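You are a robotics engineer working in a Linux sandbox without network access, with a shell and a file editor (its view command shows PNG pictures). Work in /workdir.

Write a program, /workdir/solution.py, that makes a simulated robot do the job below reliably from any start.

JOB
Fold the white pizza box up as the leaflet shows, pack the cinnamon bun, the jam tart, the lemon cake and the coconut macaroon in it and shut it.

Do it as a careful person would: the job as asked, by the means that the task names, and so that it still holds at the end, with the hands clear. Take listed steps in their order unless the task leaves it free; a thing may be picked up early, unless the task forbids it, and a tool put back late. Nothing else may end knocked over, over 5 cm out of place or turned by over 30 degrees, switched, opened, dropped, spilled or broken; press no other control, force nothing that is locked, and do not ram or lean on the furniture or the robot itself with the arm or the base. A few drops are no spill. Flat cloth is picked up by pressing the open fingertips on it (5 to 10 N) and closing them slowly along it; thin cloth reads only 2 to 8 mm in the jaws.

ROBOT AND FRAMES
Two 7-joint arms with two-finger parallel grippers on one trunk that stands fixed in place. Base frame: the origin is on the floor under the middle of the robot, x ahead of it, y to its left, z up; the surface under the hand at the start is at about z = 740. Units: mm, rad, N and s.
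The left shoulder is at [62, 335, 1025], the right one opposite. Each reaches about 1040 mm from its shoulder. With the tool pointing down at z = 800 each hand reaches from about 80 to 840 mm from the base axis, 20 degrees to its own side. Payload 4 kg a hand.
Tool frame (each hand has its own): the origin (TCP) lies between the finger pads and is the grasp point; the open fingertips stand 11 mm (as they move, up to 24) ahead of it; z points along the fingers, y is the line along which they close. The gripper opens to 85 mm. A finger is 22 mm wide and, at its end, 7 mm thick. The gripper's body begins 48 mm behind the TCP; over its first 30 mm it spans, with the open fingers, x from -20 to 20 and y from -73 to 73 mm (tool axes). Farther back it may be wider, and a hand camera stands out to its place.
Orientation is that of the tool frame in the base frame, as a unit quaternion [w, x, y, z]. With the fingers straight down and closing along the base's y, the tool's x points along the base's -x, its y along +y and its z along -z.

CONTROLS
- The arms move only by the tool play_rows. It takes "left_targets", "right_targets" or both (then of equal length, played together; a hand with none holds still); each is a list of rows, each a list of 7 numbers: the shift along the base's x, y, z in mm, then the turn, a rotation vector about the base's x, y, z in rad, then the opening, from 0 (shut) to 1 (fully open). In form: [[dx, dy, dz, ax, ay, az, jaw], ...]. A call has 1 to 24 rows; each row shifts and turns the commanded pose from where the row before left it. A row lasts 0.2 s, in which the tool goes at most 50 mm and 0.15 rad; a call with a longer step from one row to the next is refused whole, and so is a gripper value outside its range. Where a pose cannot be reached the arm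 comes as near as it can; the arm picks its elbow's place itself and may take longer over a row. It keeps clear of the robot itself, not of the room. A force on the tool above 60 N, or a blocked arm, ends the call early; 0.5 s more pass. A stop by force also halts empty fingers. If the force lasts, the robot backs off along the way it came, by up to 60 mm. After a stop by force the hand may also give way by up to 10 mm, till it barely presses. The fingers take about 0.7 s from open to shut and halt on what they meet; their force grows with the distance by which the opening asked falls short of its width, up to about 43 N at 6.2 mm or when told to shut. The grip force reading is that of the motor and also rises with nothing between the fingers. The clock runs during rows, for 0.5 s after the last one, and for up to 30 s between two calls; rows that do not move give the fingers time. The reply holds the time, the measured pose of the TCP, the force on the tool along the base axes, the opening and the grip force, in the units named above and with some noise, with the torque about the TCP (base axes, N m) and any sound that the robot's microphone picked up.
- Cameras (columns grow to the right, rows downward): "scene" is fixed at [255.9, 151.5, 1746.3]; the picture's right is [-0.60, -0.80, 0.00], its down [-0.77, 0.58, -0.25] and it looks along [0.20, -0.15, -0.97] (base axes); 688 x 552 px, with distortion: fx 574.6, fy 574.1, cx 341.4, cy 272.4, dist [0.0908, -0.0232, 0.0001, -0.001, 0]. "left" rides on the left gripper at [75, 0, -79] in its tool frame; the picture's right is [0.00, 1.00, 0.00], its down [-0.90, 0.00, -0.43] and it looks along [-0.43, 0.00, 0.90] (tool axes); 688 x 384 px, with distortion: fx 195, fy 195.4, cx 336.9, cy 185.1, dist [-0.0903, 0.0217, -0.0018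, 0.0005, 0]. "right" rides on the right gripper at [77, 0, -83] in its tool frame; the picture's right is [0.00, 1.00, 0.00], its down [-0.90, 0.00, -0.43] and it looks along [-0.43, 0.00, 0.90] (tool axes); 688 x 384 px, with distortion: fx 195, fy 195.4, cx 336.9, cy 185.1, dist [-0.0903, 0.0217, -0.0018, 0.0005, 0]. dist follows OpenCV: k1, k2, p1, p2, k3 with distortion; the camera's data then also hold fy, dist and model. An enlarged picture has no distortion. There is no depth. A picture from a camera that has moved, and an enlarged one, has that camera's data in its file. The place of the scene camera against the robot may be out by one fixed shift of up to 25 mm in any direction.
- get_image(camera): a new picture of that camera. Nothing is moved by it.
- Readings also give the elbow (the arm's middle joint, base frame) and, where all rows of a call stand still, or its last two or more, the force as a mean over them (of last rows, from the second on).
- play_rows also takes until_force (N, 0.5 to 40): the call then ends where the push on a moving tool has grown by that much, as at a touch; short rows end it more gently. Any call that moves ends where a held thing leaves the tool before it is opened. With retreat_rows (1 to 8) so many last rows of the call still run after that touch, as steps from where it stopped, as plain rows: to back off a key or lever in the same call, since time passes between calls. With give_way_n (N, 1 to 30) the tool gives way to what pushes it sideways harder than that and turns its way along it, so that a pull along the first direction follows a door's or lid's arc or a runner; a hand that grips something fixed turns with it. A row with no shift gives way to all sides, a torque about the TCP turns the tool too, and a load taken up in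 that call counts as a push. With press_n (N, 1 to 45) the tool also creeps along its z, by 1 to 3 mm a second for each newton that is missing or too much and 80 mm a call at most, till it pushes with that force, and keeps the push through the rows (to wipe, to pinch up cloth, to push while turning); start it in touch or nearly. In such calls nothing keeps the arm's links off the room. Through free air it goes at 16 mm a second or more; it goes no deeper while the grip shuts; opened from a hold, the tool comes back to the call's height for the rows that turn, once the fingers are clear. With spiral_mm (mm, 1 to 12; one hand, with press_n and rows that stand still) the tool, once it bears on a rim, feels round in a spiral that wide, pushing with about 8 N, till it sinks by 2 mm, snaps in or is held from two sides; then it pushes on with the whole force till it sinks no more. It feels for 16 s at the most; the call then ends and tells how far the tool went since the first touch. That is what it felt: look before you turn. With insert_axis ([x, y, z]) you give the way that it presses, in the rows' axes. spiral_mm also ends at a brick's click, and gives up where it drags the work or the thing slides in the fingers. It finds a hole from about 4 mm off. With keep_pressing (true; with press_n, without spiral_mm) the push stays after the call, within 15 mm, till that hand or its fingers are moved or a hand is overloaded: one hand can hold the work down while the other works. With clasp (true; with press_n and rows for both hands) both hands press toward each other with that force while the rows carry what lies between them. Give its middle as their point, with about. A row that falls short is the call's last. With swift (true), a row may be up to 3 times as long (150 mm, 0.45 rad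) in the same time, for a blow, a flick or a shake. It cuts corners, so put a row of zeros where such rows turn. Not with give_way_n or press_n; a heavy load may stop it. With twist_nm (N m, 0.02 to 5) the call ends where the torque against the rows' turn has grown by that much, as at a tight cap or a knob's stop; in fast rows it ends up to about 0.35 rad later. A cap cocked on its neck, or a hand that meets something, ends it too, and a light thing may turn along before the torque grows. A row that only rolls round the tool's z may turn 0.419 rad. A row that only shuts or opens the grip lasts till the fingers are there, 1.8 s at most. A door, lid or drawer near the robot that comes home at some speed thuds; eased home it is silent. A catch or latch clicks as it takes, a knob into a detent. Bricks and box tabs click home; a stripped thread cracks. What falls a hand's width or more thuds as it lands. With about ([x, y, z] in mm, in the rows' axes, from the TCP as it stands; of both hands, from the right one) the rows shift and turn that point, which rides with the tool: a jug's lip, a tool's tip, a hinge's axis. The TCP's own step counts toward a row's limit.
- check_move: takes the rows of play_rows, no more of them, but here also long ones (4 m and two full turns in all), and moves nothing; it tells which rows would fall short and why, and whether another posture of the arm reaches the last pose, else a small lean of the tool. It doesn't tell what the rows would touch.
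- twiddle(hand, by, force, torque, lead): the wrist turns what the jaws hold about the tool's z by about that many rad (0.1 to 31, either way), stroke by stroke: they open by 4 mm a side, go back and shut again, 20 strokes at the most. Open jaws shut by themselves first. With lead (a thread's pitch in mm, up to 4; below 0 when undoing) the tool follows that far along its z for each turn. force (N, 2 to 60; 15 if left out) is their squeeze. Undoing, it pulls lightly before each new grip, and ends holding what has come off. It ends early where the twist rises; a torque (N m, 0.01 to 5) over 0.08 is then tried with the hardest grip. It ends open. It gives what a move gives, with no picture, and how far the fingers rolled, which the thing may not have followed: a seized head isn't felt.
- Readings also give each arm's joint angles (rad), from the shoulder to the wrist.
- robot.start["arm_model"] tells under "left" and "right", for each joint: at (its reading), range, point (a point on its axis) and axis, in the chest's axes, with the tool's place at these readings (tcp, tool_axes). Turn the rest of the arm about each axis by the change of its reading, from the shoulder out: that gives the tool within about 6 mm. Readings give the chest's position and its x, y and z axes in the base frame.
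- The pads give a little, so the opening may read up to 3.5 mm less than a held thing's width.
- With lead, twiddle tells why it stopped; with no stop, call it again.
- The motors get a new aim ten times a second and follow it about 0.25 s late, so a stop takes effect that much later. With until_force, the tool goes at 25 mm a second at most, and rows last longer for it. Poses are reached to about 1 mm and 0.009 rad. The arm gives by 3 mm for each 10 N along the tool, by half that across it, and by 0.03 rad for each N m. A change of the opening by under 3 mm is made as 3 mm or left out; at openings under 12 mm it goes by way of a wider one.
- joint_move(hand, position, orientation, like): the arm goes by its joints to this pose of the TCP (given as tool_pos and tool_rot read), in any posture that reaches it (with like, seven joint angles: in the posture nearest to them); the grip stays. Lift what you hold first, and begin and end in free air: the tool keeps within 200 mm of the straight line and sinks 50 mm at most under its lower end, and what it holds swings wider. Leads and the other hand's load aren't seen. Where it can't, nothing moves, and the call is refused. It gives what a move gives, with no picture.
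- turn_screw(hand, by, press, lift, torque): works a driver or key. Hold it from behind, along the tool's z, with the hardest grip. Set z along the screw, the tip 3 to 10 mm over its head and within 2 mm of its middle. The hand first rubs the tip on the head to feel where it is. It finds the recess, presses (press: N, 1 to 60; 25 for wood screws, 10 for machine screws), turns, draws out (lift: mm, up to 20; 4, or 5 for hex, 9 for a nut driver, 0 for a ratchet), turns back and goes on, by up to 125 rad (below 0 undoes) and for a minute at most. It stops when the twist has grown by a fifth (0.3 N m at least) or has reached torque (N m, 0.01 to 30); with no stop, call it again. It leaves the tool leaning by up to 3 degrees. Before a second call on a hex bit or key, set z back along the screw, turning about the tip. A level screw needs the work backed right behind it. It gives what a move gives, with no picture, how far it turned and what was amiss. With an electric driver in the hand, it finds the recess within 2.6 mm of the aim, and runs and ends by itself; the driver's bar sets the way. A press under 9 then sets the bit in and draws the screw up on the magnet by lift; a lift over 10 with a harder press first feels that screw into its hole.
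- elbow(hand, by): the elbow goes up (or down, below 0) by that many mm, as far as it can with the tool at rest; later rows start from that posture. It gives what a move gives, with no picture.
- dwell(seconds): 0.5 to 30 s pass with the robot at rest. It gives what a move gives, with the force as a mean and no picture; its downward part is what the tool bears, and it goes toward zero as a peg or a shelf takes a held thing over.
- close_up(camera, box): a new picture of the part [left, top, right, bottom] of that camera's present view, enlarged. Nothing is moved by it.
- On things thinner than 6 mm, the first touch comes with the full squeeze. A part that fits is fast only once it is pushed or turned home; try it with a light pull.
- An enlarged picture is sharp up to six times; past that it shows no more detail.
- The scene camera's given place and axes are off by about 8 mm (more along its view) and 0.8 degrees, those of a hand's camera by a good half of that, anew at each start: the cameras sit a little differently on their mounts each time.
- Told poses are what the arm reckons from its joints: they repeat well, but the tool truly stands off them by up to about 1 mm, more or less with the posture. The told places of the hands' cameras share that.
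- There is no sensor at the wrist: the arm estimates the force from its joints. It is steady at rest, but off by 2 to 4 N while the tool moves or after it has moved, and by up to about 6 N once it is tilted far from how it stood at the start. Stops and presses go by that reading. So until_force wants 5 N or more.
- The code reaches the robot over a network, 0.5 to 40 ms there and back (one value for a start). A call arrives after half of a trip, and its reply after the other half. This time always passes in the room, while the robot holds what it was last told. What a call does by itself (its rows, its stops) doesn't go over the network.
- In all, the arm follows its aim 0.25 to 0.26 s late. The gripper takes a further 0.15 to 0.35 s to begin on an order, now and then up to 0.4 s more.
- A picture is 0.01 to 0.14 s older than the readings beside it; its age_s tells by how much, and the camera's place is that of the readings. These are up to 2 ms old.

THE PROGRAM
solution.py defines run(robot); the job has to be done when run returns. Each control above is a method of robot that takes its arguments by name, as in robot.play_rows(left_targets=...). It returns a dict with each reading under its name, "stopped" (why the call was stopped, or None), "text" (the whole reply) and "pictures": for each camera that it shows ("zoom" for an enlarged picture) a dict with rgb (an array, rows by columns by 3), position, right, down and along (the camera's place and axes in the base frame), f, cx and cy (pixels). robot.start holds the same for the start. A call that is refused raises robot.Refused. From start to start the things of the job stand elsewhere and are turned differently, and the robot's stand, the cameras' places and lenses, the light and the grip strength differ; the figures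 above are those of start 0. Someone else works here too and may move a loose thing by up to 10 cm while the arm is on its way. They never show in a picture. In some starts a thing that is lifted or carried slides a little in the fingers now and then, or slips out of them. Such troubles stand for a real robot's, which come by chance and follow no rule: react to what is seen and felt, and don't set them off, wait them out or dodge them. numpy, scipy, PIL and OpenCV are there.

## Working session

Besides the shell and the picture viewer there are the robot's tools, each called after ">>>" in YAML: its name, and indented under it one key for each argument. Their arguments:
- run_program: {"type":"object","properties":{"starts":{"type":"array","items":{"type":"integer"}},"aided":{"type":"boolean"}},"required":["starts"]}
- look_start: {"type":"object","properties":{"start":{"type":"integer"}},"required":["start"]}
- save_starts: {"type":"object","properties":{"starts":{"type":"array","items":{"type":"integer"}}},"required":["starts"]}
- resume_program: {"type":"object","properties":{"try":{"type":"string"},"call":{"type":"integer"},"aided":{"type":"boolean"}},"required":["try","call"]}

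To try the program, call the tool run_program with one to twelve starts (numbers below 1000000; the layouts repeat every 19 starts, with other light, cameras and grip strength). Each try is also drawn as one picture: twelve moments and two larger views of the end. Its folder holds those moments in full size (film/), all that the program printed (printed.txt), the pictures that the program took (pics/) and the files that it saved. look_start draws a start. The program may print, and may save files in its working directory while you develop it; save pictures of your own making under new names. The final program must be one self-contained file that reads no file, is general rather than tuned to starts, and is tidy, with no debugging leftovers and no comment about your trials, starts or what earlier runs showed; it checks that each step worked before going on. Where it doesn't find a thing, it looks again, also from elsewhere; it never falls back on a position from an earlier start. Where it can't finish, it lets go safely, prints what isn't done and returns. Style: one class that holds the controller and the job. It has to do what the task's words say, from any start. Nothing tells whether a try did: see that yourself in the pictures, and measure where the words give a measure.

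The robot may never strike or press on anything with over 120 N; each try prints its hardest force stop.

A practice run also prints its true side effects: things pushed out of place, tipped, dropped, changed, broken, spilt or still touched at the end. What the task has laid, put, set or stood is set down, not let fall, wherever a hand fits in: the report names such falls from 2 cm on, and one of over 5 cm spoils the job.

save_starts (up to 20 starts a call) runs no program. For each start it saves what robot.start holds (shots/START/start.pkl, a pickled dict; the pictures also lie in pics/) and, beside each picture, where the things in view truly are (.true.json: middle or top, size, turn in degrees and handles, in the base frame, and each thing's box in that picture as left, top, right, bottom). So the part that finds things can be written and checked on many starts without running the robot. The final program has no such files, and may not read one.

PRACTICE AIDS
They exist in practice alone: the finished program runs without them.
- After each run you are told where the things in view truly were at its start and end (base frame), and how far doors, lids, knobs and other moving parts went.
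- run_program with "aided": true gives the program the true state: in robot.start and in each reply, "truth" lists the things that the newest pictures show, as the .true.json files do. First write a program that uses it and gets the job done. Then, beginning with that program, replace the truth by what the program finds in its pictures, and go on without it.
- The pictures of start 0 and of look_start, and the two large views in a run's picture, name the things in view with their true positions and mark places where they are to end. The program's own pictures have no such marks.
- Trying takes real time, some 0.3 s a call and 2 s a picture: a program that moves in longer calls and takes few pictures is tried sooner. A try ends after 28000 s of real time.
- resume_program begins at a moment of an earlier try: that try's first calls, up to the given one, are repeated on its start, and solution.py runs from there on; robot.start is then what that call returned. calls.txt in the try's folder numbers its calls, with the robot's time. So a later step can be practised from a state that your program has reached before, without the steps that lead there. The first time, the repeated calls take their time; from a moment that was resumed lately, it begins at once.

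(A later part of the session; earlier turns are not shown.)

>>> run_program:
  starts: [45,73,76,77,78,81,82,84,88,90,94]
  aided: true

```text
start 45: the program ran to its end; ended at 1098 s after 649 calls; force stops 1, the hardest at 60 N; side effects: sale bun broken; picture: runs/059_start45/film.png
truly, at the start (base frame, mm): white pizza box middle [369.0, -206.0, 741.0], turned -146.0 degrees; cinnamon bun middle [333.0, 201.0, 759.0], turned -98.0 degrees; white pizza box inside top [370.0, -208.0, 743.0], turned -146.0 degrees; jam tart middle [321.0, 117.0, 759.0], turned -18.0 degrees; lemon cake middle [417.0, 189.0, 760.0], turned 62.0 degrees; coconut macaroon middle [404.0, 105.0, 761.0], turned 142.0 degrees; white pizza box left lid wing middle [561.0, -331.0, 741.0], turned to 0.0 degrees (shut 90.0, open 0.0); white pizza box left back ear middle [511.0, -238.0, 741.0], turned to 0.0 degrees (shut 90.0, open 0.0); white pizza box lid middle [483.0, -379.0, 741.0], turned to 0.0 degrees (shut 90.0, open 0.0); pizza box leaflet middle [729.0, -184.0, 873.0], turned -93.0 degrees; white pizza box back wall middle [427.0, -295.0, 741.0], turned to -0.0 degrees (shut 90.0, open 0.0); white pizza box lid flap middle [537.0, -459.0, 741.0], turned to 0.0 degrees (shut 90.0, open 0.0); white pizza box left side middle [453.0, -150.0, 741.0], turned to -0.0 degrees (shut 90.0, open 0.0); white pizza box right lid wing middle [410.0, -432.0, 741.0], turned to 0.0 degrees (shut 90.0, open 0.0); white pizza box right back ear middle [343.0, -350.0, 741.0], turned to 0.0 degrees (shut 90.0, open 0.0); small cake board middle [369.0, 153.0, 744.0], turned 82.0 degrees
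truly, at the end (base frame, mm): white pizza box middle [411.0, -226.0, 741.0], turned -167.0 degrees; cinnamon bun middle [446.0, -249.0, 753.0], turned -104.0 degrees; white pizza box inside top [411.0, -227.0, 743.0], turned -167.0 degrees; jam tart middle [377.0, -208.0, 753.0], turned -17.0 degrees; lemon cake middle [390.0, -264.0, 754.0], turned 67.0 degrees; coconut macaroon middle [431.0, -192.0, 755.0], turned 141.0 degrees; white pizza box right back ear middle [379.0, -310.0, 766.0], turned to 96.2 degrees (shut 90.0, open 0.0); white pizza box back wall middle [429.0, -306.0, 766.0], turned to 88.1 degrees (shut 90.0, open 0.0); white pizza box left back ear middle [475.0, -288.0, 766.0], turned to 96.3 degrees (shut 90.0, open 0.0); white pizza box lid middle [412.0, -232.0, 792.0], turned to 90.8 degrees (shut 90.0, open 0.0); white pizza box right lid wing middle [343.0, -244.0, 773.0], turned to 96.9 degrees (shut 90.0, open 0.0); white pizza box right side middle [336.0, -243.0, 766.0], turned to 89.9 degrees (shut 90.0, open 0.0); white pizza box left lid wing middle [479.0, -213.0, 773.0], turned to 98.8 degrees (shut 90.0, open 0.0); small red t-shirt middle [673.0, -551.0, 772.0], its own corners (two of the hem, then the upper outer ends) [[594.0, -555.0, 741.0], [666.0, -547.0, 741.0], [722.0, -649.0, 741.0], [618.0, -474.0, 741.0]], the middle of its top edge [757.0, -573.0, 745.0], 20% lying open; white pizza box left side middle [485.0, -209.0, 766.0], turned to 90.0 degrees (shut 90.0, open 0.0); white pizza box wall top middle [393.0, -149.0, 791.0], turned to 83.8 degrees (shut 90.0, open 0.0)
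truly, parts that move: white pizza box left lid wing turns from 90 (shut) to 0 (open) degrees: 0 at the start, 0 to 168.6 on the way, 98.8 at the end; white pizza box left back ear turns from 90 (shut) to 0 (open) degrees: 0 at the start, -73.2 to 172 on the way, 96.3 at the end; white pizza box lid turns from 90 (shut) to 0 (open) degrees: 0 at the start, -1.5 to 90.8 on the way, 90.8 at the end; white pizza box back wall turns from 90 (shut) to 0 (open) degrees: -0 at the start, -0.1 to 90.9 on the way, 88.1 at the end; white pizza box lid flap turns from 90 (shut) to 0 (open) degrees: 0 at the start, -1.5 to 109.8 on the way, 88.8 at the end; white pizza box left side turns from 90 (shut) to 0 (open) degrees: -0 at the start, -0 to 159.2 on the way, 90 at the end; white pizza box right lid wing turns from 90 (shut) to 0 (open) degrees: 0 at the start, 0 to 165.6 on the way, 96.9 at the end; white pizza box right back ear turns from 90 (shut) to 0 (open) degrees: 0 at the start, -68.2 to 170.2 on the way, 96.2 at the end

start 73: the program ran to its end; ended at 501 s after 288 calls; force stops 0; side effects: cake box front is still touched; cake box roll is still touched; cake box inner is still touched; picture: runs/059_start73/film.png
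truly, at the start (base frame, mm): white pizza box middle [328.0, -187.0, 741.0], turned -154.0 degrees; cinnamon bun middle [423.0, 121.0, 759.0], turned 115.0 degrees; white pizza box inside top [328.0, -188.0, 743.0], turned -154.0 degrees; jam tart middle [387.0, 197.0, 759.0], turned -165.0 degrees; lemon cake middle [347.0, 85.0, 760.0], turned -85.0 degrees; coconut macaroon middle [311.0, 161.0, 761.0], turned -5.0 degrees; white pizza box left lid wing middle [501.0, -337.0, 741.0], turned to 0.0 degrees (shut 90.0, open 0.0); white pizza box lid middle [418.0, -373.0, 741.0], turned to 0.0 degrees (shut 90.0, open 0.0); white pizza box left back ear middle [465.0, -238.0, 741.0], turned to 0.0 degrees (shut 90.0, open 0.0); white pizza box lid flap middle [460.0, -460.0, 741.0], turned to 0.0 degrees (shut 90.0, open 0.0); white pizza box back wall middle [374.0, -282.0, 741.0], turned to -0.0 degrees (shut 90.0, open 0.0); white pizza box right lid wing middle [337.0, -416.0, 741.0], turned to 0.0 degrees (shut 90.0, open 0.0); white pizza box left side middle [419.0, -143.0, 741.0], turned to -0.0 degrees (shut 90.0, open 0.0); white pizza box right back ear middle [283.0, -326.0, 741.0], turned to 0.0 degrees (shut 90.0, open 0.0); small cake board middle [367.0, 141.0, 744.0], turned -65.0 degrees; small red t-shirt middle [673.0, -551.0, 772.0], its own corners (two of the hem, then the upper outer ends) [[594.0, -555.0, 741.0], [666.0, -547.0, 741.0], [722.0, -649.0, 741.0], [618.0, -474.0, 741.0]], the middle of its top edge [757.0, -573.0, 745.0], 20% lying open
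truly, at the end (base frame, mm): white pizza box middle [445.0, -111.0, 947.0], turned -176.0 degrees; cinnamon bun middle [423.0, 121.0, 759.0], turned 115.0 degrees; white pizza box inside top [445.0, -113.0, 948.0], turned -176.0 degrees; jam tart middle [387.0, 197.0, 759.0], turned -165.0 degrees; lemon cake middle [347.0, 85.0, 760.0], turned -85.0 degrees; coconut macaroon middle [311.0, 161.0, 761.0], turned -5.0 degrees; white pizza box left front ear middle [487.0, -38.0, 991.0], turned to 88.5 degrees (shut 90.0, open 0.0); white pizza box inner wall middle [440.0, -50.0, 1013.0], turned to 123.5 degrees (shut 90.0, open 0.0); white pizza box front wall middle [439.0, -31.0, 992.0], turned to 72.3 degrees (shut 90.0, open 0.0); white pizza box wall top middle [438.0, -29.0, 1020.0], turned to -4.4 degrees (shut 90.0, open 0.0); white pizza box lid middle [459.0, -308.0, 885.0], turned to -2.3 degrees (shut 90.0, open 0.0); white pizza box left side middle [521.0, -112.0, 972.0], turned to 89.7 degrees (shut 90.0, open 0.0); white pizza box right lid wing middle [368.0, -318.0, 884.0], turned to 0.1 degrees (shut 90.0, open 0.0); white pizza box lid flap middle [465.0, -399.0, 852.0], turned to 0.0 degrees (shut 90.0, open 0.0); white pizza box right front ear middle [392.0, -44.0, 990.0], turned to 88.5 degrees (shut 90.0, open 0.0); white pizza box left lid wing middle [550.0, -305.0, 885.0], turned to 0.1 degrees (shut 90.0, open 0.0)
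truly, parts that move: white pizza box left lid wing turns from 90 (shut) to 0 (open) degrees: 0 at the start, 0 to 0.1 on the way, 0.1 at the end; white pizza box lid turns from 90 (shut) to 0 (open) degrees: 0 at the start, -2.3 to 0.1 on the way, -2.3 at the end; white pizza box left back ear turns from 90 (shut) to 0 (open) degrees: 0 at the start, -74.8 to 170.1 on the way, 99.4 at the end; white pizza box lid flap turns from 90 (shut) to 0 (open) degrees: 0 at the start, 0 to 0 on the way, 0 at the end; white pizza box back wall turns from 90 (shut) to 0 (open) degrees: -0 at the start, -3.8 to 3.4 on the way, -3.8 at the end; white pizza box right lid wing turns from 90 (shut) to 0 (open) degrees: 0 at the start, 0 to 0.1 on the way, 0.1 at the end; white pizza box left side turns from 90 (shut) to 0 (open) degrees: -0 at the start, -0 to 159.7 on the way, 89.7 at the end; white pizza box right back ear turns from 90 (shut) to 0 (open) degrees: 0 at the start, -60.4 to 171.9 on the way, 100.4 at the end

start 76: the program ran to its end; ended at 775 s after 461 calls; force stops 0; side effects: cake box lid is still touched; picture: runs/059_start76/film.png
truly, at the start (base frame, mm): white pizza box middle [530.0, -80.0, 741.0], turned 164.0 degrees; cinnamon bun middle [423.0, 157.0, 759.0], turned 9.0 degrees; white pizza box inside top [529.0, -82.0, 743.0], turned 164.0 degrees; jam tart middle [506.0, 170.0, 759.0], turned 89.0 degrees; lemon cake middle [410.0, 240.0, 760.0], turned 169.0 degrees; coconut macaroon middle [492.0, 253.0, 761.0], turned -111.0 degrees; small cake board middle [458.0, 205.0, 744.0], turned -171.0 degrees; white pizza box right side middle [432.0, -53.0, 741.0], turned to -0.0 degrees (shut 90.0, open 0.0); white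 pizza box right back ear middle [404.0, -155.0, 741.0], turned to 0.0 degrees (shut 90.0, open 0.0); white pizza box back wall middle [501.0, -183.0, 741.0], turned to -0.0 degrees (shut 90.0, open 0.0); white pizza box right front ear middle [462.0, 50.0, 741.0], turned to -0.0 degrees (shut 90.0, open 0.0); white pizza box front wall middle [558.0, 22.0, 741.0], turned to -0.0 degrees (shut 90.0, open 0.0); white pizza box right lid wing middle [385.0, -258.0, 741.0], turned to 0.0 degrees (shut 90.0, open 0.0); white pizza box left side middle [627.0, -108.0, 741.0], turned to -0.0 degrees (shut 90.0, open 0.0); white pizza box lid middle [473.0, -280.0, 741.0], turned to 0.0 degrees (shut 90.0, open 0.0); white pizza box wall top middle [566.0, 49.0, 741.0], turned to -0.0 degrees (shut 90.0, open 0.0)
truly, at the end (base frame, mm): white pizza box middle [508.0, -57.0, 743.0], turned -179.0 degrees; jam tart middle [506.0, 170.0, 759.0], turned 89.0 degrees; lemon cake middle [410.0, 240.0, 760.0], turned 169.0 degrees; coconut macaroon middle [492.0, 253.0, 761.0], turned -111.0 degrees; white pizza box right lid wing middle [419.0, -269.0, 742.0], turned to 0.1 degrees (shut 90.0, open 0.0); white pizza box back wall middle [509.0, -164.0, 741.0], turned to 1.2 degrees (shut 90.0, open 0.0); white pizza box lid middle [510.0, -265.0, 741.0], turned to 0.0 degrees (shut 90.0, open 0.0); white pizza box right back ear middle [459.0, -131.0, 766.0], turned to 100.9 degrees (shut 90.0, open 0.0); white pizza box left back ear middle [558.0, -131.0, 766.0], turned to 100.2 degrees (shut 90.0, open 0.0); white pizza box left lid wing middle [600.0, -267.0, 742.0], turned to 0.1 degrees (shut 90.0, open 0.0); white pizza box lid flap middle [510.0, -350.0, 759.0],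 turned to 62.2 degrees (shut 90.0, open 0.0); white pizza box right side middle [431.0, -58.0, 768.0], turned to 90.0 degrees (shut 90.0, open 0.0); white pizza box left side middle [584.0, -57.0, 768.0], turned to 90.0 degrees (shut 90.0, open 0.0); white pizza box wall top middle [507.0, 20.0, 794.0], turned to 92.0 degrees (shut 90.0, open 0.0); white pizza box front wall middle [507.0, 24.0, 770.0], turned to 89.4 degrees (shut 90.0, open 0.0); pizza box leaflet middle [809.0, -59.0, 873.0], turned -96.0 degrees
truly, parts that move: white pizza box right side turns from 90 (shut) to 0 (open) degrees: -0 at the start, -0 to 160 on the way, 90 at the end; white pizza box right back ear turns from 90 (shut) to 0 (open) degrees: 0 at the start, -75.5 to 172 on the way, 100.9 at the end; white pizza box back wall turns from 90 (shut) to 0 (open) degrees: -0 at the start, -0.9 to 3 on the way, 1.2 at the end; white pizza box right front ear turns from 90 (shut) to 0 (open) degrees: -0 at the start, -75.6 to 146.9 on the way, 89.6 at the end; white pizza box front wall turns from 90 (shut) to 0 (open) degrees: -0 at the start, -0 to 90.4 on the way, 89.4 at the end; white pizza box right lid wing turns from 90 (shut) to 0 (open) degrees: 0 at the start, 0 to 0.1 on the way, 0.1 at the end; white pizza box left side turns from 90 (shut) to 0 (open) degrees: -0 at the start, -0 to 159.7 on the way, 90 at the end; white pizza box lid turns from 90 (shut) to 0 (open) degrees: 0 at the start, -1 to 10.1 on the way, 0 at the end

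start 77: the program ran to its end; ended at 1047 s after 630 calls; force stops 0; side effects: none; picture: runs/059_start77/film.png
truly, at the start (base frame, mm): white pizza box middle [404.0, -196.0, 741.0], turned -173.0 degrees; cinnamon bun middle [508.0, 32.0, 759.0], turned 8.0 degrees; white pizza box inside top [404.0, -198.0, 743.0], turned -173.0 degrees; jam tart middle [591.0, 43.0, 759.0], turned 88.0 degrees; lemon cake middle [497.0, 115.0, 760.0], turned 168.0 degrees; coconut macaroon middle [580.0, 126.0, 761.0], turned -112.0 degrees; small cake board middle [544.0, 79.0, 744.0], turned -172.0 degrees; white pizza box left back ear middle [516.0, -289.0, 741.0], turned to 0.0 degrees (shut 90.0, open 0.0); white pizza box back wall middle [416.0, -302.0, 741.0], turned to -0.0 degrees (shut 90.0, open 0.0); white pizza box left side middle [504.0, -184.0, 741.0], turned to -0.0 degrees (shut 90.0, open 0.0); white pizza box left lid wing middle [519.0, -394.0, 741.0], turned to 0.0 degrees (shut 90.0, open 0.0); white pizza box lid middle [428.0, -402.0, 741.0], turned to 0.0 degrees (shut 90.0, open 0.0); white pizza box right back ear middle [316.0, -313.0, 741.0], turned to 0.0 degrees (shut 90.0, open 0.0); white pizza box inner wall middle [384.0, -36.0, 741.0], turned to 0.0 degrees (shut 90.0, open 0.0); white pizza box right side middle [303.0, -208.0, 741.0], turned to 0.0 degrees (shut 90.0, open 0.0); white pizza box left front ear middle [491.0, -77.0, 741.0], turned to -0.0 degrees (shut 90.0, open 0.0)
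truly, at the end (base frame, mm): white pizza box middle [506.0, -152.0, 741.0], turned -178.0 degrees; cinnamon bun middle [537.0, -180.0, 753.0], turned 19.0 degrees; white pizza box inside top [507.0, -153.0, 743.0], turned -178.0 degrees; jam tart middle [476.0, -126.0, 753.0], turned 99.0 degrees; lemon cake middle [480.0, -184.0, 754.0], turned -180.0 degrees; coconut macaroon middle [534.0, -124.0, 755.0], turned -101.0 degrees; white pizza box right back ear middle [460.0, -230.0, 766.0], turned to 92.9 degrees (shut 90.0, open 0.0); white pizza box back wall middle [510.0, -234.0, 766.0], turned to 87.7 degrees (shut 90.0, open 0.0); white pizza box left back ear middle [558.0, -227.0, 766.0], turned to 93.0 degrees (shut 90.0, open 0.0); white pizza box right lid wing middle [438.0, -158.0, 773.0], turned to 100.9 degrees (shut 90.0, open 0.0); white pizza box lid middle [507.0, -159.0, 792.0], turned to 91.2 degrees (shut 90.0, open 0.0); white pizza box right side middle [430.0, -155.0, 766.0], turned to 89.7 degrees (shut 90.0, open 0.0)
truly, parts that move: white pizza box left back ear turns from 90 (shut) to 0 (open) degrees: 0 at the start, -72.7 to 167.8 on the way, 93 at the end; white pizza box back wall turns from 90 (shut) to 0 (open) degrees: -0 at the start, -1 to 90.7 on the way, 87.7 at the end; white pizza box left side turns from 90 (shut) to 0 (open) degrees: -0 at the start, -0 to 159.1 on the way, 89.9 at the end; white pizza box left lid wing turns from 90 (shut) to 0 (open) degrees: 0 at the start, 0 to 172 on the way, 100.9 at the end; white pizza box lid turns from 90 (shut) to 0 (open) degrees: 0 at the start, -1.6 to 91.2 on the way, 91.2 at the end; white pizza box right back ear turns from 90 (shut) to 0 (open) degrees: 0 at the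 start, -52.9 to 164.4 on the way, 92.9 at the end; white pizza box inner wall turns from 90 (shut) to 0 (open) degrees: 0 at the start, 0 to 109.7 on the way, 87.4 at the end; white pizza box right side turns from 90 (shut) to 0 (open) degrees: 0 at the start, 0 to 153.2 on the way, 89.7 at the end

start 78: the program ran to its end; ended at 949 s after 535 calls; force stops 0; side effects: sale tart broken; sale macaroon broken; sale tart was dropped, not set down; jam tart was let fall 6 cm into its place; picture: runs/059_start78/film.png
truly, at the start (base frame, mm): white pizza box middle [507.0, -249.0, 741.0], turned -168.0 degrees; cinnamon bun middle [438.0, 136.0, 759.0], turned -15.0 degrees; white pizza box inside top [507.0, -251.0, 743.0], turned -168.0 degrees; jam tart middle [519.0, 115.0, 759.0], turned 65.0 degrees; lemon cake middle [459.0, 217.0, 760.0], turned 145.0 degrees; coconut macaroon middle [541.0, 196.0, 761.0], turned -135.0 degrees; small cake board middle [489.0, 166.0, 744.0], turned 165.0 degrees; white pizza box back wall middle [529.0, -353.0, 741.0], turned to -0.0 degrees (shut 90.0, open 0.0); white pizza box right side middle [408.0, -271.0, 741.0], turned to -0.0 degrees (shut 90.0, open 0.0); white pizza box left side middle [605.0, -228.0, 741.0], turned to -0.0 degrees (shut 90.0, open 0.0); white pizza box front wall middle [484.0, -145.0, 741.0], turned to -0.0 degrees (shut 90.0, open 0.0); white pizza box right back ear middle [430.0, -374.0, 741.0], turned to 0.0 degrees (shut 90.0, open 0.0); white pizza box left back ear middle [628.0, -331.0, 741.0], turned to 0.0 degrees (shut 90.0, open 0.0); white pizza box wall top middle [478.0, -118.0, 741.0], turned to -0.0 degrees (shut 90.0, open 0.0); white pizza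 box right front ear middle [385.0, -166.0, 741.0], turned to -0.0 degrees (shut 90.0, open 0.0); white pizza box left front ear middle [582.0, -123.0, 741.0], turned to -0.0 degrees (shut 90.0, open 0.0)
truly, at the end (base frame, mm): white pizza box middle [477.0, -52.0, 741.0], turned -177.0 degrees; cinnamon bun middle [505.0, -80.0, 753.0], turned -15.0 degrees; white pizza box inside top [477.0, -54.0, 743.0], turned -177.0 degrees; jam tart middle [448.0, -27.0, 753.0], turned 57.0 degrees; lemon cake middle [451.0, -84.0, 754.0], turned 147.0 degrees; coconut macaroon middle [503.0, -26.0, 755.0], turned -136.0 degrees; small cake board middle [489.0, 166.0, 744.0], turned 165.0 degrees; white pizza box right back ear middle [432.0, -131.0, 766.0], turned to 93.4 degrees (shut 90.0, open 0.0); white pizza box back wall middle [482.0, -134.0, 766.0], turned to 87.7 degrees (shut 90.0, open 0.0)
truly, parts that move: white pizza box back wall turns from 90 (shut) to 0 (open) degrees: -0 at the start, -0.3 to 90.7 on the way, 87.7 at the end; white pizza box right side turns from 90 (shut) to 0 (open) degrees: -0 at the start, -0 to 159.9 on the way, 90 at the end; white pizza box left side turns from 90 (shut) to 0 (open) degrees: -0 at the start, -0 to 158.6 on the way, 90.9 at the end; white pizza box front wall turns from 90 (shut) to 0 (open) degrees: -0 at the start, -0 to 90.6 on the way, 89.4 at the end; white pizza box right back ear turns from 90 (shut) to 0 (open) degrees: 0 at the start, -75.3 to 165.5 on the way, 93.4 at the end; white pizza box left back ear turns from 90 (shut) to 0 (open) degrees: 0 at the start, -71.2 to 166 on the way, 94.9 at the end; white pizza box wall top turns from 90 (shut) to 0 (open) degrees: -0 at the start, -3.5 to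 96.5 on the way, 85.8 at the end; white pizza box right front ear turns from 90 (shut) to 0 (open) degrees: -0 at the start, -75.4 to 144.4 on the way, 89.6 at the end

start 81: the program ran to its end; ended at 920 s after 496 calls; force stops 1, the hardest at 60 N; side effects: none; picture: runs/059_start81/film.png
truly, at the start (base frame, mm): white pizza box middle [417.0, -92.0, 741.0], turned 160.0 degrees; cinnamon bun middle [390.0, 277.0, 759.0], turned 28.0 degrees; white pizza box inside top [417.0, -93.0, 743.0], turned 160.0 degrees; jam tart middle [465.0, 316.0, 759.0], turned 108.0 degrees; lemon cake middle [351.0, 351.0, 760.0], turned -172.0 degrees; coconut macaroon middle [425.0, 390.0, 761.0], turned -92.0 degrees; small cake board middle [408.0, 333.0, 744.0], turned -152.0 degrees; white pizza box right front ear middle [360.0, 44.0, 741.0], turned to -0.0 degrees (shut 90.0, open 0.0); white pizza box front wall middle [454.0, 8.0, 741.0], turned to -0.0 degrees (shut 90.0, open 0.0); white pizza box wall top middle [464.0, 34.0, 741.0], turned to -0.0 degrees (shut 90.0, open 0.0); white pizza box inner wall middle [473.0, 60.0, 741.0], turned to 0.0 degrees (shut 90.0, open 0.0); white pizza box right side middle [322.0, -57.0, 741.0], turned to -0.0 degrees (shut 90.0, open 0.0); white pizza box left front ear middle [549.0, -26.0, 741.0], turned to -0.0 degrees (shut 90.0, open 0.0); white pizza box right back ear middle [286.0, -156.0, 741.0], turned to 0.0 degrees (shut 90.0, open 0.0); white pizza box left side middle [512.0, -127.0, 741.0], turned to -0.0 degrees (shut 90.0, open 0.0); white pizza box back wall middle [381.0, -192.0, 741.0], turned to -0.0 degrees (shut 90.0, open 0.0)
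truly, at the end (base frame, mm): white pizza box middle [415.0, 114.0, 741.0], turned 178.0 degrees; cinnamon bun middle [442.0, 82.0, 753.0], turned 28.0 degrees; white pizza box inside top [415.0, 112.0, 743.0], turned 178.0 degrees; jam tart middle [389.0, 141.0, 753.0], turned 110.0 degrees; lemon cake middle [387.0, 88.0, 754.0], turned -176.0 degrees; coconut macaroon middle [442.0, 142.0, 755.0], turned -92.0 degrees; small cake board middle [408.0, 333.0, 744.0], turned -152.0 degrees; white pizza box wall top middle [418.0, 192.0, 791.0], turned to 90.4 degrees (shut 90.0, open 0.0); small red t-shirt middle [673.0, -451.0, 772.0], its own corners (two of the hem, then the upper outer ends) [[594.0, -455.0, 741.0], [666.0, -447.0, 741.0], [722.0, -549.0, 741.0], [618.0, -374.0, 741.0]], the middle of its top edge [757.0, -473.0, 745.0], 20% lying open; white pizza box front wall middle [418.0, 195.0, 766.0], turned to 89.4 degrees (shut 90.0, open 0.0); white pizza box inner wall middle [418.0, 188.0, 766.0], turned to 88.8 degrees (shut 90.0, open 0.0); white pizza box lid flap middle [418.0, 184.0, 768.0], turned to 86.3 degrees (shut 90.0, open 0.0); white pizza box lid middle [414.0, 107.0, 789.0], turned to 93.5 degrees (shut 90.0, open 0.0)
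truly, parts that move: white pizza box right front ear turns from 90 (shut) to 0 (open) degrees: -0 at the start, -72 to 147.8 on the way, 89.6 at the end; white pizza box front wall turns from 90 (shut) to 0 (open) degrees: -0 at the start, -0 to 90.5 on the way, 89.4 at the end; white pizza box wall top turns from 90 (shut) to 0 (open) degrees: -0 at the start, -3.5 to 97.9 on the way, 90.4 at the end; white pizza box inner wall turns from 90 (shut) to 0 (open) degrees: 0 at the start, 0 to 109.3 on the way, 88.8 at the end; white pizza box right side turns from 90 (shut) to 0 (open) degrees: -0 at the start, -0 to 158.8 on the way, 90 at the end; white pizza box left front ear turns from 90 (shut) to 0 (open) degrees: -0 at the start, -72 to 149.1 on the way, 89.6 at the end; white pizza box right back ear turns from 90 (shut) to 0 (open) degrees: 0 at the start, -72 to 157.4 on the way, 90.1 at the end; white pizza box left side turns from 90 (shut) to 0 (open) degrees: -0 at the start, -0 to 158.8 on the way, 91.3 at the end

start 82: the program ran to its end; ended at 947 s after 513 calls; force stops 0; side effects: none; picture: runs/059_start82/film.png
truly, at the start (base frame, mm): white pizza box middle [588.0, -57.0, 741.0], turned 166.0 degrees; cinnamon bun middle [502.0, 245.0, 759.0], turned 13.0 degrees; white pizza box inside top [587.0, -59.0, 743.0], turned 166.0 degrees; jam tart middle [584.0, 264.0, 759.0], turned 93.0 degrees; lemon cake middle [483.0, 327.0, 760.0], turned 173.0 degrees; coconut macaroon middle [565.0, 346.0, 761.0], turned -107.0 degrees; white pizza box right side middle [489.0, -33.0, 741.0], turned to -0.0 degrees (shut 90.0, open 0.0); white pizza box right back ear middle [465.0, -136.0, 741.0], turned to 0.0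 degrees (shut 90.0, open 0.0); white pizza box right front ear middle [515.0, 71.0, 741.0], turned to -0.0 degrees (shut 90.0, open 0.0); white pizza box back wall middle [563.0, -161.0, 741.0], turned to -0.0 degrees (shut 90.0, open 0.0); white pizza box front wall middle [613.0, 46.0, 741.0], turned to -0.0 degrees (shut 90.0, open 0.0); white pizza box wall top middle [619.0, 73.0, 741.0], turned to -0.0 degrees (shut 90.0, open 0.0); white pizza box right lid wing middle [450.0, -240.0, 741.0], turned to 0.0 degrees (shut 90.0, open 0.0); white pizza box inner wall middle [626.0, 100.0, 741.0], turned to 0.0 degrees (shut 90.0, open 0.0); white pizza box left side middle [686.0, -81.0, 741.0], turned to -0.0 degrees (shut 90.0, open 0.0); small cake board middle [533.0, 295.0, 744.0], turned -167.0 degrees
truly, at the end (base frame, mm): white pizza box middle [517.0, -43.0, 741.0], turned -180.0 degrees; cinnamon bun middle [545.0, -71.0, 753.0], turned 13.0 degrees; white pizza box inside top [517.0, -45.0, 743.0], turned -180.0 degrees; jam tart middle [489.0, -17.0, 753.0], turned 92.0 degrees; lemon cake middle [489.0, -72.0, 754.0], turned 175.0 degrees; coconut macaroon middle [544.0, -17.0, 755.0], turned -107.0 degrees; small cake board middle [533.0, 295.0, 744.0], turned -167.0 degrees; white pizza box right back ear middle [468.0, -121.0, 766.0], turned to 90.1 degrees (shut 90.0, open 0.0)
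truly, parts that move: white pizza box right side turns from 90 (shut) to 0 (open) degrees: -0 at the start, -0 to 158.6 on the way, 90 at the end; white pizza box right back ear turns from 90 (shut) to 0 (open) degrees: 0 at the start, -71.1 to 158.2 on the way, 90.1 at the end; white pizza box right front ear turns from 90 (shut) to 0 (open) degrees: -0 at the start, -71.1 to 146.9 on the way, 89.6 at the end; white pizza box back wall turns from 90 (shut) to 0 (open) degrees: -0 at the start, -0.2 to 90.5 on the way, 87.4 at the end; white pizza box front wall turns from 90 (shut) to 0 (open) degrees: -0 at the start, -0 to 90.5 on the way, 89.4 at the end; white pizza box wall top turns from 90 (shut) to 0 (open) degrees: -0 at the start, -1.7 to 98 on the way, 86.6 at the end; white pizza box right lid wing turns from 90 (shut) to 0 (open) degrees: 0 at the start, 0 to 163.3 on the way, 95.2 at the end; white pizza box inner wall turns from 90 (shut) to 0 (open) degrees: 0 at the start, 0 to 108.8 on the way, 92.6 at the end

start 84: the program ran to its end; ended at 228 s after 161 calls; force stops 0; side effects: cake box is still touched; picture: runs/059_start84/film.png
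truly, at the start (base frame, mm): white pizza box middle [619.0, -272.0, 741.0], turned 158.0 degrees; cinnamon bun middle [530.0, 26.0, 759.0], turned 48.0 degrees; white pizza box inside top [619.0, -274.0, 743.0], turned 158.0 degrees; jam tart middle [587.0, 88.0, 759.0], turned 128.0 degrees; lemon cake middle [468.0, 82.0, 760.0], turned -152.0 degrees; coconut macaroon middle [524.0, 144.0, 761.0], turned -72.0 degrees; white pizza box right back ear middle [487.0, -333.0, 741.0], turned to 0.0 degrees (shut 90.0, open 0.0); white pizza box right side middle [525.0, -235.0, 741.0], turned to -0.0 degrees (shut 90.0, open 0.0); small cake board middle [527.0, 85.0, 744.0], turned -132.0 degrees; white pizza box back wall middle [580.0, -371.0, 741.0], turned to -0.0 degrees (shut 90.0, open 0.0); white pizza box right lid wing middle [457.0, -434.0, 741.0], turned to 0.0 degrees (shut 90.0, open 0.0); white pizza box right front ear middle [565.0, -135.0, 741.0], turned to -0.0 degrees (shut 90.0, open 0.0); white pizza box lid middle [543.0, -465.0, 741.0], turned to 0.0 degrees (shut 90.0, open 0.0); white pizza box front wall middle [659.0, -173.0, 741.0], turned to -0.0 degrees (shut 90.0, open 0.0); white pizza box wall top middle [669.0, -147.0, 741.0], turned to -0.0 degrees (shut 90.0, open 0.0); white pizza box left back ear middle [674.0, -408.0, 741.0], turned to 0.0 degrees (shut 90.0, open 0.0)
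truly, at the end (base frame, mm): white pizza box middle [662.0, -276.0, 741.0], turned 170.0 degrees; cinnamon bun middle [530.0, 26.0, 759.0], turned 48.0 degrees; white pizza box inside top [662.0, -278.0, 743.0], turned 170.0 degrees; jam tart middle [587.0, 88.0, 759.0], turned 128.0 degrees; lemon cake middle [468.0, 82.0, 760.0], turned -152.0 degrees; coconut macaroon middle [524.0, 144.0, 761.0], turned -72.0 degrees; white pizza box right side middle [563.0, -258.0, 742.0], turned to 0.5 degrees (shut 90.0, open 0.0); white pizza box front wall middle [681.0, -172.0, 742.0], turned to 0.2 degrees (shut 90.0, open 0.0); white pizza box wall top middle [686.0, -144.0, 742.0], turned to -0.0 degrees (shut 90.0, open 0.0); white pizza box right front ear middle [582.0, -153.0, 742.0], turned to 0.1 degrees (shut 90.0, open 0.0); white pizza box right back ear middle [544.0, -362.0, 742.0], turned to 0.0 degrees (shut 90.0, open 0.0); white pizza box inner wall middle [691.0, -117.0, 742.0], turned to -0.0 degrees (shut 90.0, open 0.0); white pizza box left side middle [762.0, -294.0, 742.0], turned to 0.0 degrees (shut 90.0, open 0.0); white pizza box left front ear middle [781.0, -189.0, 742.0], turned to 0.1 degrees (shut 90.0, open 0.0); white pizza box back wall middle [643.0, -381.0, 741.0], turned to 0.0 degrees (shut 90.0, open 0.0); white pizza box left back ear middle [742.0, -398.0, 742.0], turned to 0.0 degrees (shut 90.0, open 0.0)
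truly, parts that move: white pizza box right back ear turns from 90 (shut) to 0 (open) degrees: 0 at the start, 0 to 0 on the way, 0 at the end; white pizza box right side turns from 90 (shut) to 0 (open) degrees: -0 at the start, -0 to 12.8 on the way, 0.5 at the end; white pizza box back wall turns from 90 (shut) to 0 (open) degrees: -0 at the start, -0 to -0 on the way, 0 at the end; white pizza box right lid wing turns from 90 (shut) to 0 (open) degrees: 0 at the start, 0 to 0 on the way, 0 at the end; white pizza box right front ear turns from 90 (shut) to 0 (open) degrees: -0 at the start, -0 to 0.1 on the way, 0.1 at the end; white pizza box lid turns from 90 (shut) to 0 (open) degrees: 0 at the start, 0 to 0 on the way, -0 at the end; white pizza box front wall turns from 90 (shut) to 0 (open) degrees: -0 at the start, -0 to 0.2 on the way, 0.2 at the end; white pizza box wall top turns from 90 (shut) to 0 (open) degrees: -0 at the start, -0 to -0 on the way, -0 at the end

start 88: the program ran to its end; ended at 1044 s after 631 calls; force stops 1, the hardest at 60 N; side effects: sale tart broken; sale macaroon broken; picture: runs/059_start88/film.png
truly, at the start (base frame, mm): white pizza box middle [518.0, -2.0, 741.0], turned -166.0 degrees; cinnamon bun middle [597.0, 335.0, 759.0], turned -111.0 degrees; white pizza box inside top [518.0, -4.0, 743.0], turned -166.0 degrees; jam tart middle [567.0, 257.0, 759.0], turned -31.0 degrees; lemon cake middle [675.0, 305.0, 760.0], turned 49.0 degrees; coconut macaroon middle [645.0, 227.0, 761.0], turned 129.0 degrees; small cake board middle [621.0, 281.0, 744.0], turned 69.0 degrees; white pizza box right side middle [420.0, -28.0, 741.0], turned to -0.0 degrees (shut 90.0, open 0.0);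 white pizza box right back ear middle [446.0, -130.0, 741.0], turned to 0.0 degrees (shut 90.0, open 0.0); white pizza box right front ear middle [393.0, 77.0, 741.0], turned to -0.0 degrees (shut 90.0, open 0.0); white pizza box inner wall middle [478.0, 154.0, 741.0], turned to 0.0 degrees (shut 90.0, open 0.0); white pizza box back wall middle [544.0, -105.0, 741.0], turned to -0.0 degrees (shut 90.0, open 0.0); white pizza box front wall middle [491.0, 100.0, 741.0], turned to -0.0 degrees (shut 90.0, open 0.0); white pizza box left front ear middle [589.0, 127.0, 741.0], turned to -0.0 degrees (shut 90.0, open 0.0); white pizza box wall top middle [484.0, 127.0, 741.0], turned to -0.0 degrees (shut 90.0, open 0.0); white pizza box right lid wing middle [482.0, -229.0, 741.0], turned to 0.0 degrees (shut 90.0, open 0.0)
truly, at the end (base frame, mm): white pizza box middle [509.0, -48.0, 741.0], turned -179.0 degrees; cinnamon bun middle [537.0, -77.0, 753.0], turned -111.0 degrees; white pizza box inside top [509.0, -50.0, 743.0], turned -179.0 degrees; jam tart middle [481.0, -22.0, 753.0], turned -29.0 degrees; lemon cake middle [480.0, -79.0, 754.0], turned 50.0 degrees; coconut macaroon middle [640.0, 230.0, 761.0], turned 122.0 degrees; small cake board middle [621.0, 281.0, 744.0], turned 69.0 degrees; white pizza box left front ear middle [555.0, 31.0, 766.0], turned to 89.6 degrees (shut 90.0, open 0.0); white pizza box front wall middle [508.0, 34.0, 766.0], turned to 89.5 degrees (shut 90.0, open 0.0); white pizza box wall top middle [508.0, 30.0, 791.0], turned to 81.5 degrees (shut 90.0, open 0.0); white pizza box inner wall middle [508.0, 26.0, 767.0], turned to 97.6 degrees (shut 90.0, open 0.0); white pizza box right front ear middle [460.0, 30.0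, 766.0], turned to 89.6 degrees (shut 90.0, open 0.0); white pizza box lid flap middle [512.0, -255.0, 911.0], turned to 62.2 degrees (shut 90.0, open 0.0); white pizza box left side middle [586.0, -47.0, 766.0], turned to 90.0 degrees (shut 90.0, open 0.0); white pizza box right lid wing middle [440.0, -203.0, 848.0], turned to 91.7 degrees (shut 90.0, open 0.0); white pizza box lid middle [511.0, -214.0, 834.0], turned to 8.4 degrees (shut 90.0, open 0.0)
truly, parts that move: white pizza box right side turns from 90 (shut) to 0 (open) degrees: -0 at the start, -0 to 152.1 on the way, 89.1 at the end; white pizza box right back ear turns from 90 (shut) to 0 (open) degrees: 0 at the start, -48.9 to 162.6 on the way, 95 at the end; white pizza box right front ear turns from 90 (shut) to 0 (open) degrees: -0 at the start, -48.9 to 149.2 on the way, 89.6 at the end; white pizza box inner wall turns from 90 (shut) to 0 (open) degrees: 0 at the start, 0 to 100.3 on the way, 97.6 at the end; white pizza box back wall turns from 90 (shut) to 0 (open) degrees: -0 at the start, -0.3 to 81.7 on the way, 42.4 at the end; white pizza box front wall turns from 90 (shut) to 0 (open) degrees: -0 at the start, -0 to 90.6 on the way, 89.5 at the end; white pizza box left front ear turns from 90 (shut) to 0 (open) degrees: -0 at the start, -71.2 to 152.1 on the way, 89.6 at the end; white pizza box wall top turns from 90 (shut) to 0 (open) degrees: -0 at the start, -3.6 to 97.3 on the way, 81.5 at the end

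start 90: the program ran to its end; ended at 1086 s after 617 calls; force stops 1, the hardest at 60 N; side effects: none; picture: runs/059_start90/film.png
truly, at the start (base frame, mm): white pizza box middle [611.0, -271.0, 741.0], turned -155.0 degrees; cinnamon bun middle [539.0, 165.0, 759.0], turned -165.0 degrees; white pizza box inside top [612.0, -272.0, 743.0], turned -155.0 degrees; jam tart middle [457.0, 143.0, 759.0], turned -85.0 degrees; lemon cake middle [560.0, 83.0, 760.0], turned -5.0 degrees; coconut macaroon middle [478.0, 62.0, 761.0], turned 75.0 degrees; white pizza box right front ear middle [474.0, -217.0, 742.0], turned to 0.0 degrees (shut 90.0, open 0.0); white pizza box right side middle [520.0, -314.0, 741.0], turned to 0.0 degrees (shut 90.0, open 0.0); white pizza box front wall middle [566.0, -175.0, 742.0], turned to 0.0 degrees (shut 90.0, open 0.0); small cake board middle [508.0, 113.0, 744.0], turned 15.0 degrees; white pizza box wall top middle [554.0, -150.0, 742.0], turned to 0.0 degrees (shut 90.0, open 0.0); white pizza box inner wall middle [542.0, -125.0, 742.0], turned to 0.0 degrees (shut 90.0, open 0.0); white pizza box right back ear middle [566.0, -410.0, 741.0], turned to 0.0 degrees (shut 90.0, open 0.0); white pizza box left front ear middle [656.0, -130.0, 741.0], turned to -0.0 degrees (shut 90.0, open 0.0); white pizza box back wall middle [657.0, -367.0, 742.0], turned to 0.1 degrees (shut 90.0, open 0.0); white pizza box left side middle [703.0, -227.0, 741.0], turned to 0.0 degrees (shut 90.0, open 0.0)
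truly, at the end (base frame, mm): white pizza box middle [532.0, -110.0, 741.0], turned -174.0 degrees; cinnamon bun middle [564.0, -139.0, 753.0], turned -166.0 degrees; white pizza box inside top [532.0, -112.0, 743.0], turned -174.0 degrees; jam tart middle [502.0, -89.0, 753.0], turned -84.0 degrees; lemon cake middle [508.0, -142.0, 754.0], turned -5.0 degrees; coconut macaroon middle [558.0, -81.0, 755.0], turned 72.0 degrees; white pizza box right back ear middle [491.0, -192.0, 766.0], turned to 91.8 degrees (shut 90.0, open 0.0); white pizza box back wall middle [540.0, -193.0, 766.0], turned to 87.5 degrees (shut 90.0, open 0.0); white pizza box left back ear middle [588.0, -183.0, 766.0], turned to 91.7 degrees (shut 90.0, open 0.0); white pizza box right lid wing middle [462.0, -121.0, 774.0], turned to 92.8 degrees (shut 90.0, open 0.0)
truly, parts that move: white pizza box right front ear turns from 90 (shut) to 0 (open) degrees: 0 at the start, -74.6 to 149.1 on the way, 89.6 at the end; white pizza box right side turns from 90 (shut) to 0 (open) degrees: 0 at the start, 0 to 159.7 on the way, 90.2 at the end; white pizza box front wall turns from 90 (shut) to 0 (open) degrees: 0 at the start, 0 to 90.5 on the way, 89.5 at the end; white pizza box wall top turns from 90 (shut) to 0 (open) degrees: 0 at the start, 0 to 98 on the way, 82.7 at the end; white pizza box inner wall turns from 90 (shut) to 0 (open) degrees: 0 at the start, -2.5 to 109.2 on the way, 96.4 at the end; white pizza box right back ear turns from 90 (shut) to 0 (open) degrees: 0 at the start, -74.6 to 164.6 on the way, 91.8 at the end; white pizza box left front ear turns from 90 (shut) to 0 (open) degrees: -0 at the start, -70.1 to 149.2 on the way, 89.6 at the end; white pizza box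 back wall turns from 90 (shut) to 0 (open) degrees: 0.1 at the start, -0.1 to 90.7 on the way, 87.5 at the end

start 94: the program ran to its end; ended at 1029 s after 580 calls; force stops 0; side effects: none; picture: runs/059_start94/film.png
truly, at the start (base frame, mm): white pizza box middle [382.0, -202.0, 741.0], turned 11.0 degrees; cinnamon bun middle [509.0, 250.0, 759.0], turned 133.0 degrees; white pizza box inside top [382.0, -201.0, 743.0], turned 11.0 degrees; jam tart middle [452.0, 312.0, 759.0], turned -147.0 degrees; lemon cake middle [448.0, 193.0, 760.0], turned -67.0 degrees; coconut macaroon middle [390.0, 254.0, 761.0], turned 13.0 degrees; white pizza box right side middle [481.0, -183.0, 741.0], turned to -0.0 degrees (shut 90.0, open 0.0); white pizza box right back ear middle [461.0, -79.0, 741.0], turned to 0.0 degrees (shut 90.0, open 0.0); pizza box leaflet middle [757.0, -156.0, 873.0], turned -78.0 degrees; white pizza box right front ear middle [502.0, -288.0, 741.0], turned to -0.0 degrees (shut 90.0, open 0.0); white pizza box back wall middle [362.0, -98.0, 741.0], turned to -0.0 degrees (shut 90.0, open 0.0); white pizza box right lid wing middle [431.0, 22.0, 741.0], turned to 0.0 degrees (shut 90.0, open 0.0); small cake board middle [450.0, 252.0, 744.0], turned -47.0 degrees; white pizza box front wall middle [403.0, -307.0, 741.0], turned to -0.0 degrees (shut 90.0, open 0.0); white pizza box wall top middle [408.0, -334.0, 741.0], turned to -0.0 degrees (shut 90.0, open 0.0); white pizza box lid middle [342.0, 1.0, 741.0], turned to 0.0 degrees (shut 90.0, open 0.0)
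truly, at the end (base frame, mm): white pizza box middle [415.0, -234.0, 741.0], turned -1.0 degrees; cinnamon bun middle [445.0, -204.0, 753.0], turned 133.0 degrees; white pizza box inside top [415.0, -233.0, 743.0], turned -1.0 degrees; jam tart middle [385.0, -259.0, 753.0], turned -147.0 degrees; lemon cake middle [389.0, -205.0, 754.0], turned -66.0 degrees; coconut macaroon middle [444.0, -261.0, 755.0], turned 13.0 degrees; white pizza box wall top middle [414.0, -313.0, 790.0], turned to 93.2 degrees (shut 90.0, open 0.0); white pizza box front wall middle [414.0, -316.0, 766.0], turned to 89.4 degrees (shut 90.0, open 0.0); white pizza box lid flap middle [414.0, -304.0, 772.0], turned to 87.7 degrees (shut 90.0, open 0.0); white pizza box inner wall middle [414.0, -309.0, 766.0], turned to 86.0 degrees (shut 90.0, open 0.0); white pizza box lid middle [416.0, -227.0, 791.0], turned to 91.9 degrees (shut 90.0, open 0.0); white pizza box left lid wing middle [345.0, -229.0, 773.0], turned to 95.2 degrees (shut 90.0, open 0.0); small cake board middle [450.0, 252.0, 744.0], turned -47.0 degrees; white pizza box left side middle [339.0, -233.0, 766.0], turned to 90.2 degrees (shut 90.0, open 0.0); white pizza box right lid wing middle [485.0, -232.0, 773.0], turned to 98.5 degrees (shut 90.0, open 0.0); white pizza box right side middle [492.0, -236.0, 766.0], turned to 90.5 degrees (shut 90.0, open 0.0)
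truly, parts that move: white pizza box right side turns from 90 (shut) to 0 (open) degrees: -0 at the start, -0 to 159.2 on the way, 90.5 at the end; white pizza box right back ear turns from 90 (shut) to 0 (open) degrees: 0 at the start, -73 to 160.1 on the way, 90.2 at the end; white pizza box right front ear turns from 90 (shut) to 0 (open) degrees: -0 at the start, -73.1 to 149.9 on the way, 89.6 at the end; white pizza box back wall turns from 90 (shut) to 0 (open) degrees: -0 at the start, -0.6 to 90.6 on the way, 87.5 at the end; white pizza box right lid wing turns from 90 (shut) to 0 (open) degrees: 0 at the start, 0 to 168.4 on the way, 98.5 at the end; white pizza box front wall turns from 90 (shut) to 0 (open) degrees: -0 at the start, -0 to 90.6 on the way, 89.4 at the end; white pizza box wall top turns from 90 (shut) to 0 (open) degrees: -0 at the start, -0.8 to 95 on the way, 93.2 at the end; white pizza box lid turns from 90 (shut) to 0 (open) degrees: 0 at the start, -1.5 to 91.9 on the way, 91.9 at the end
```

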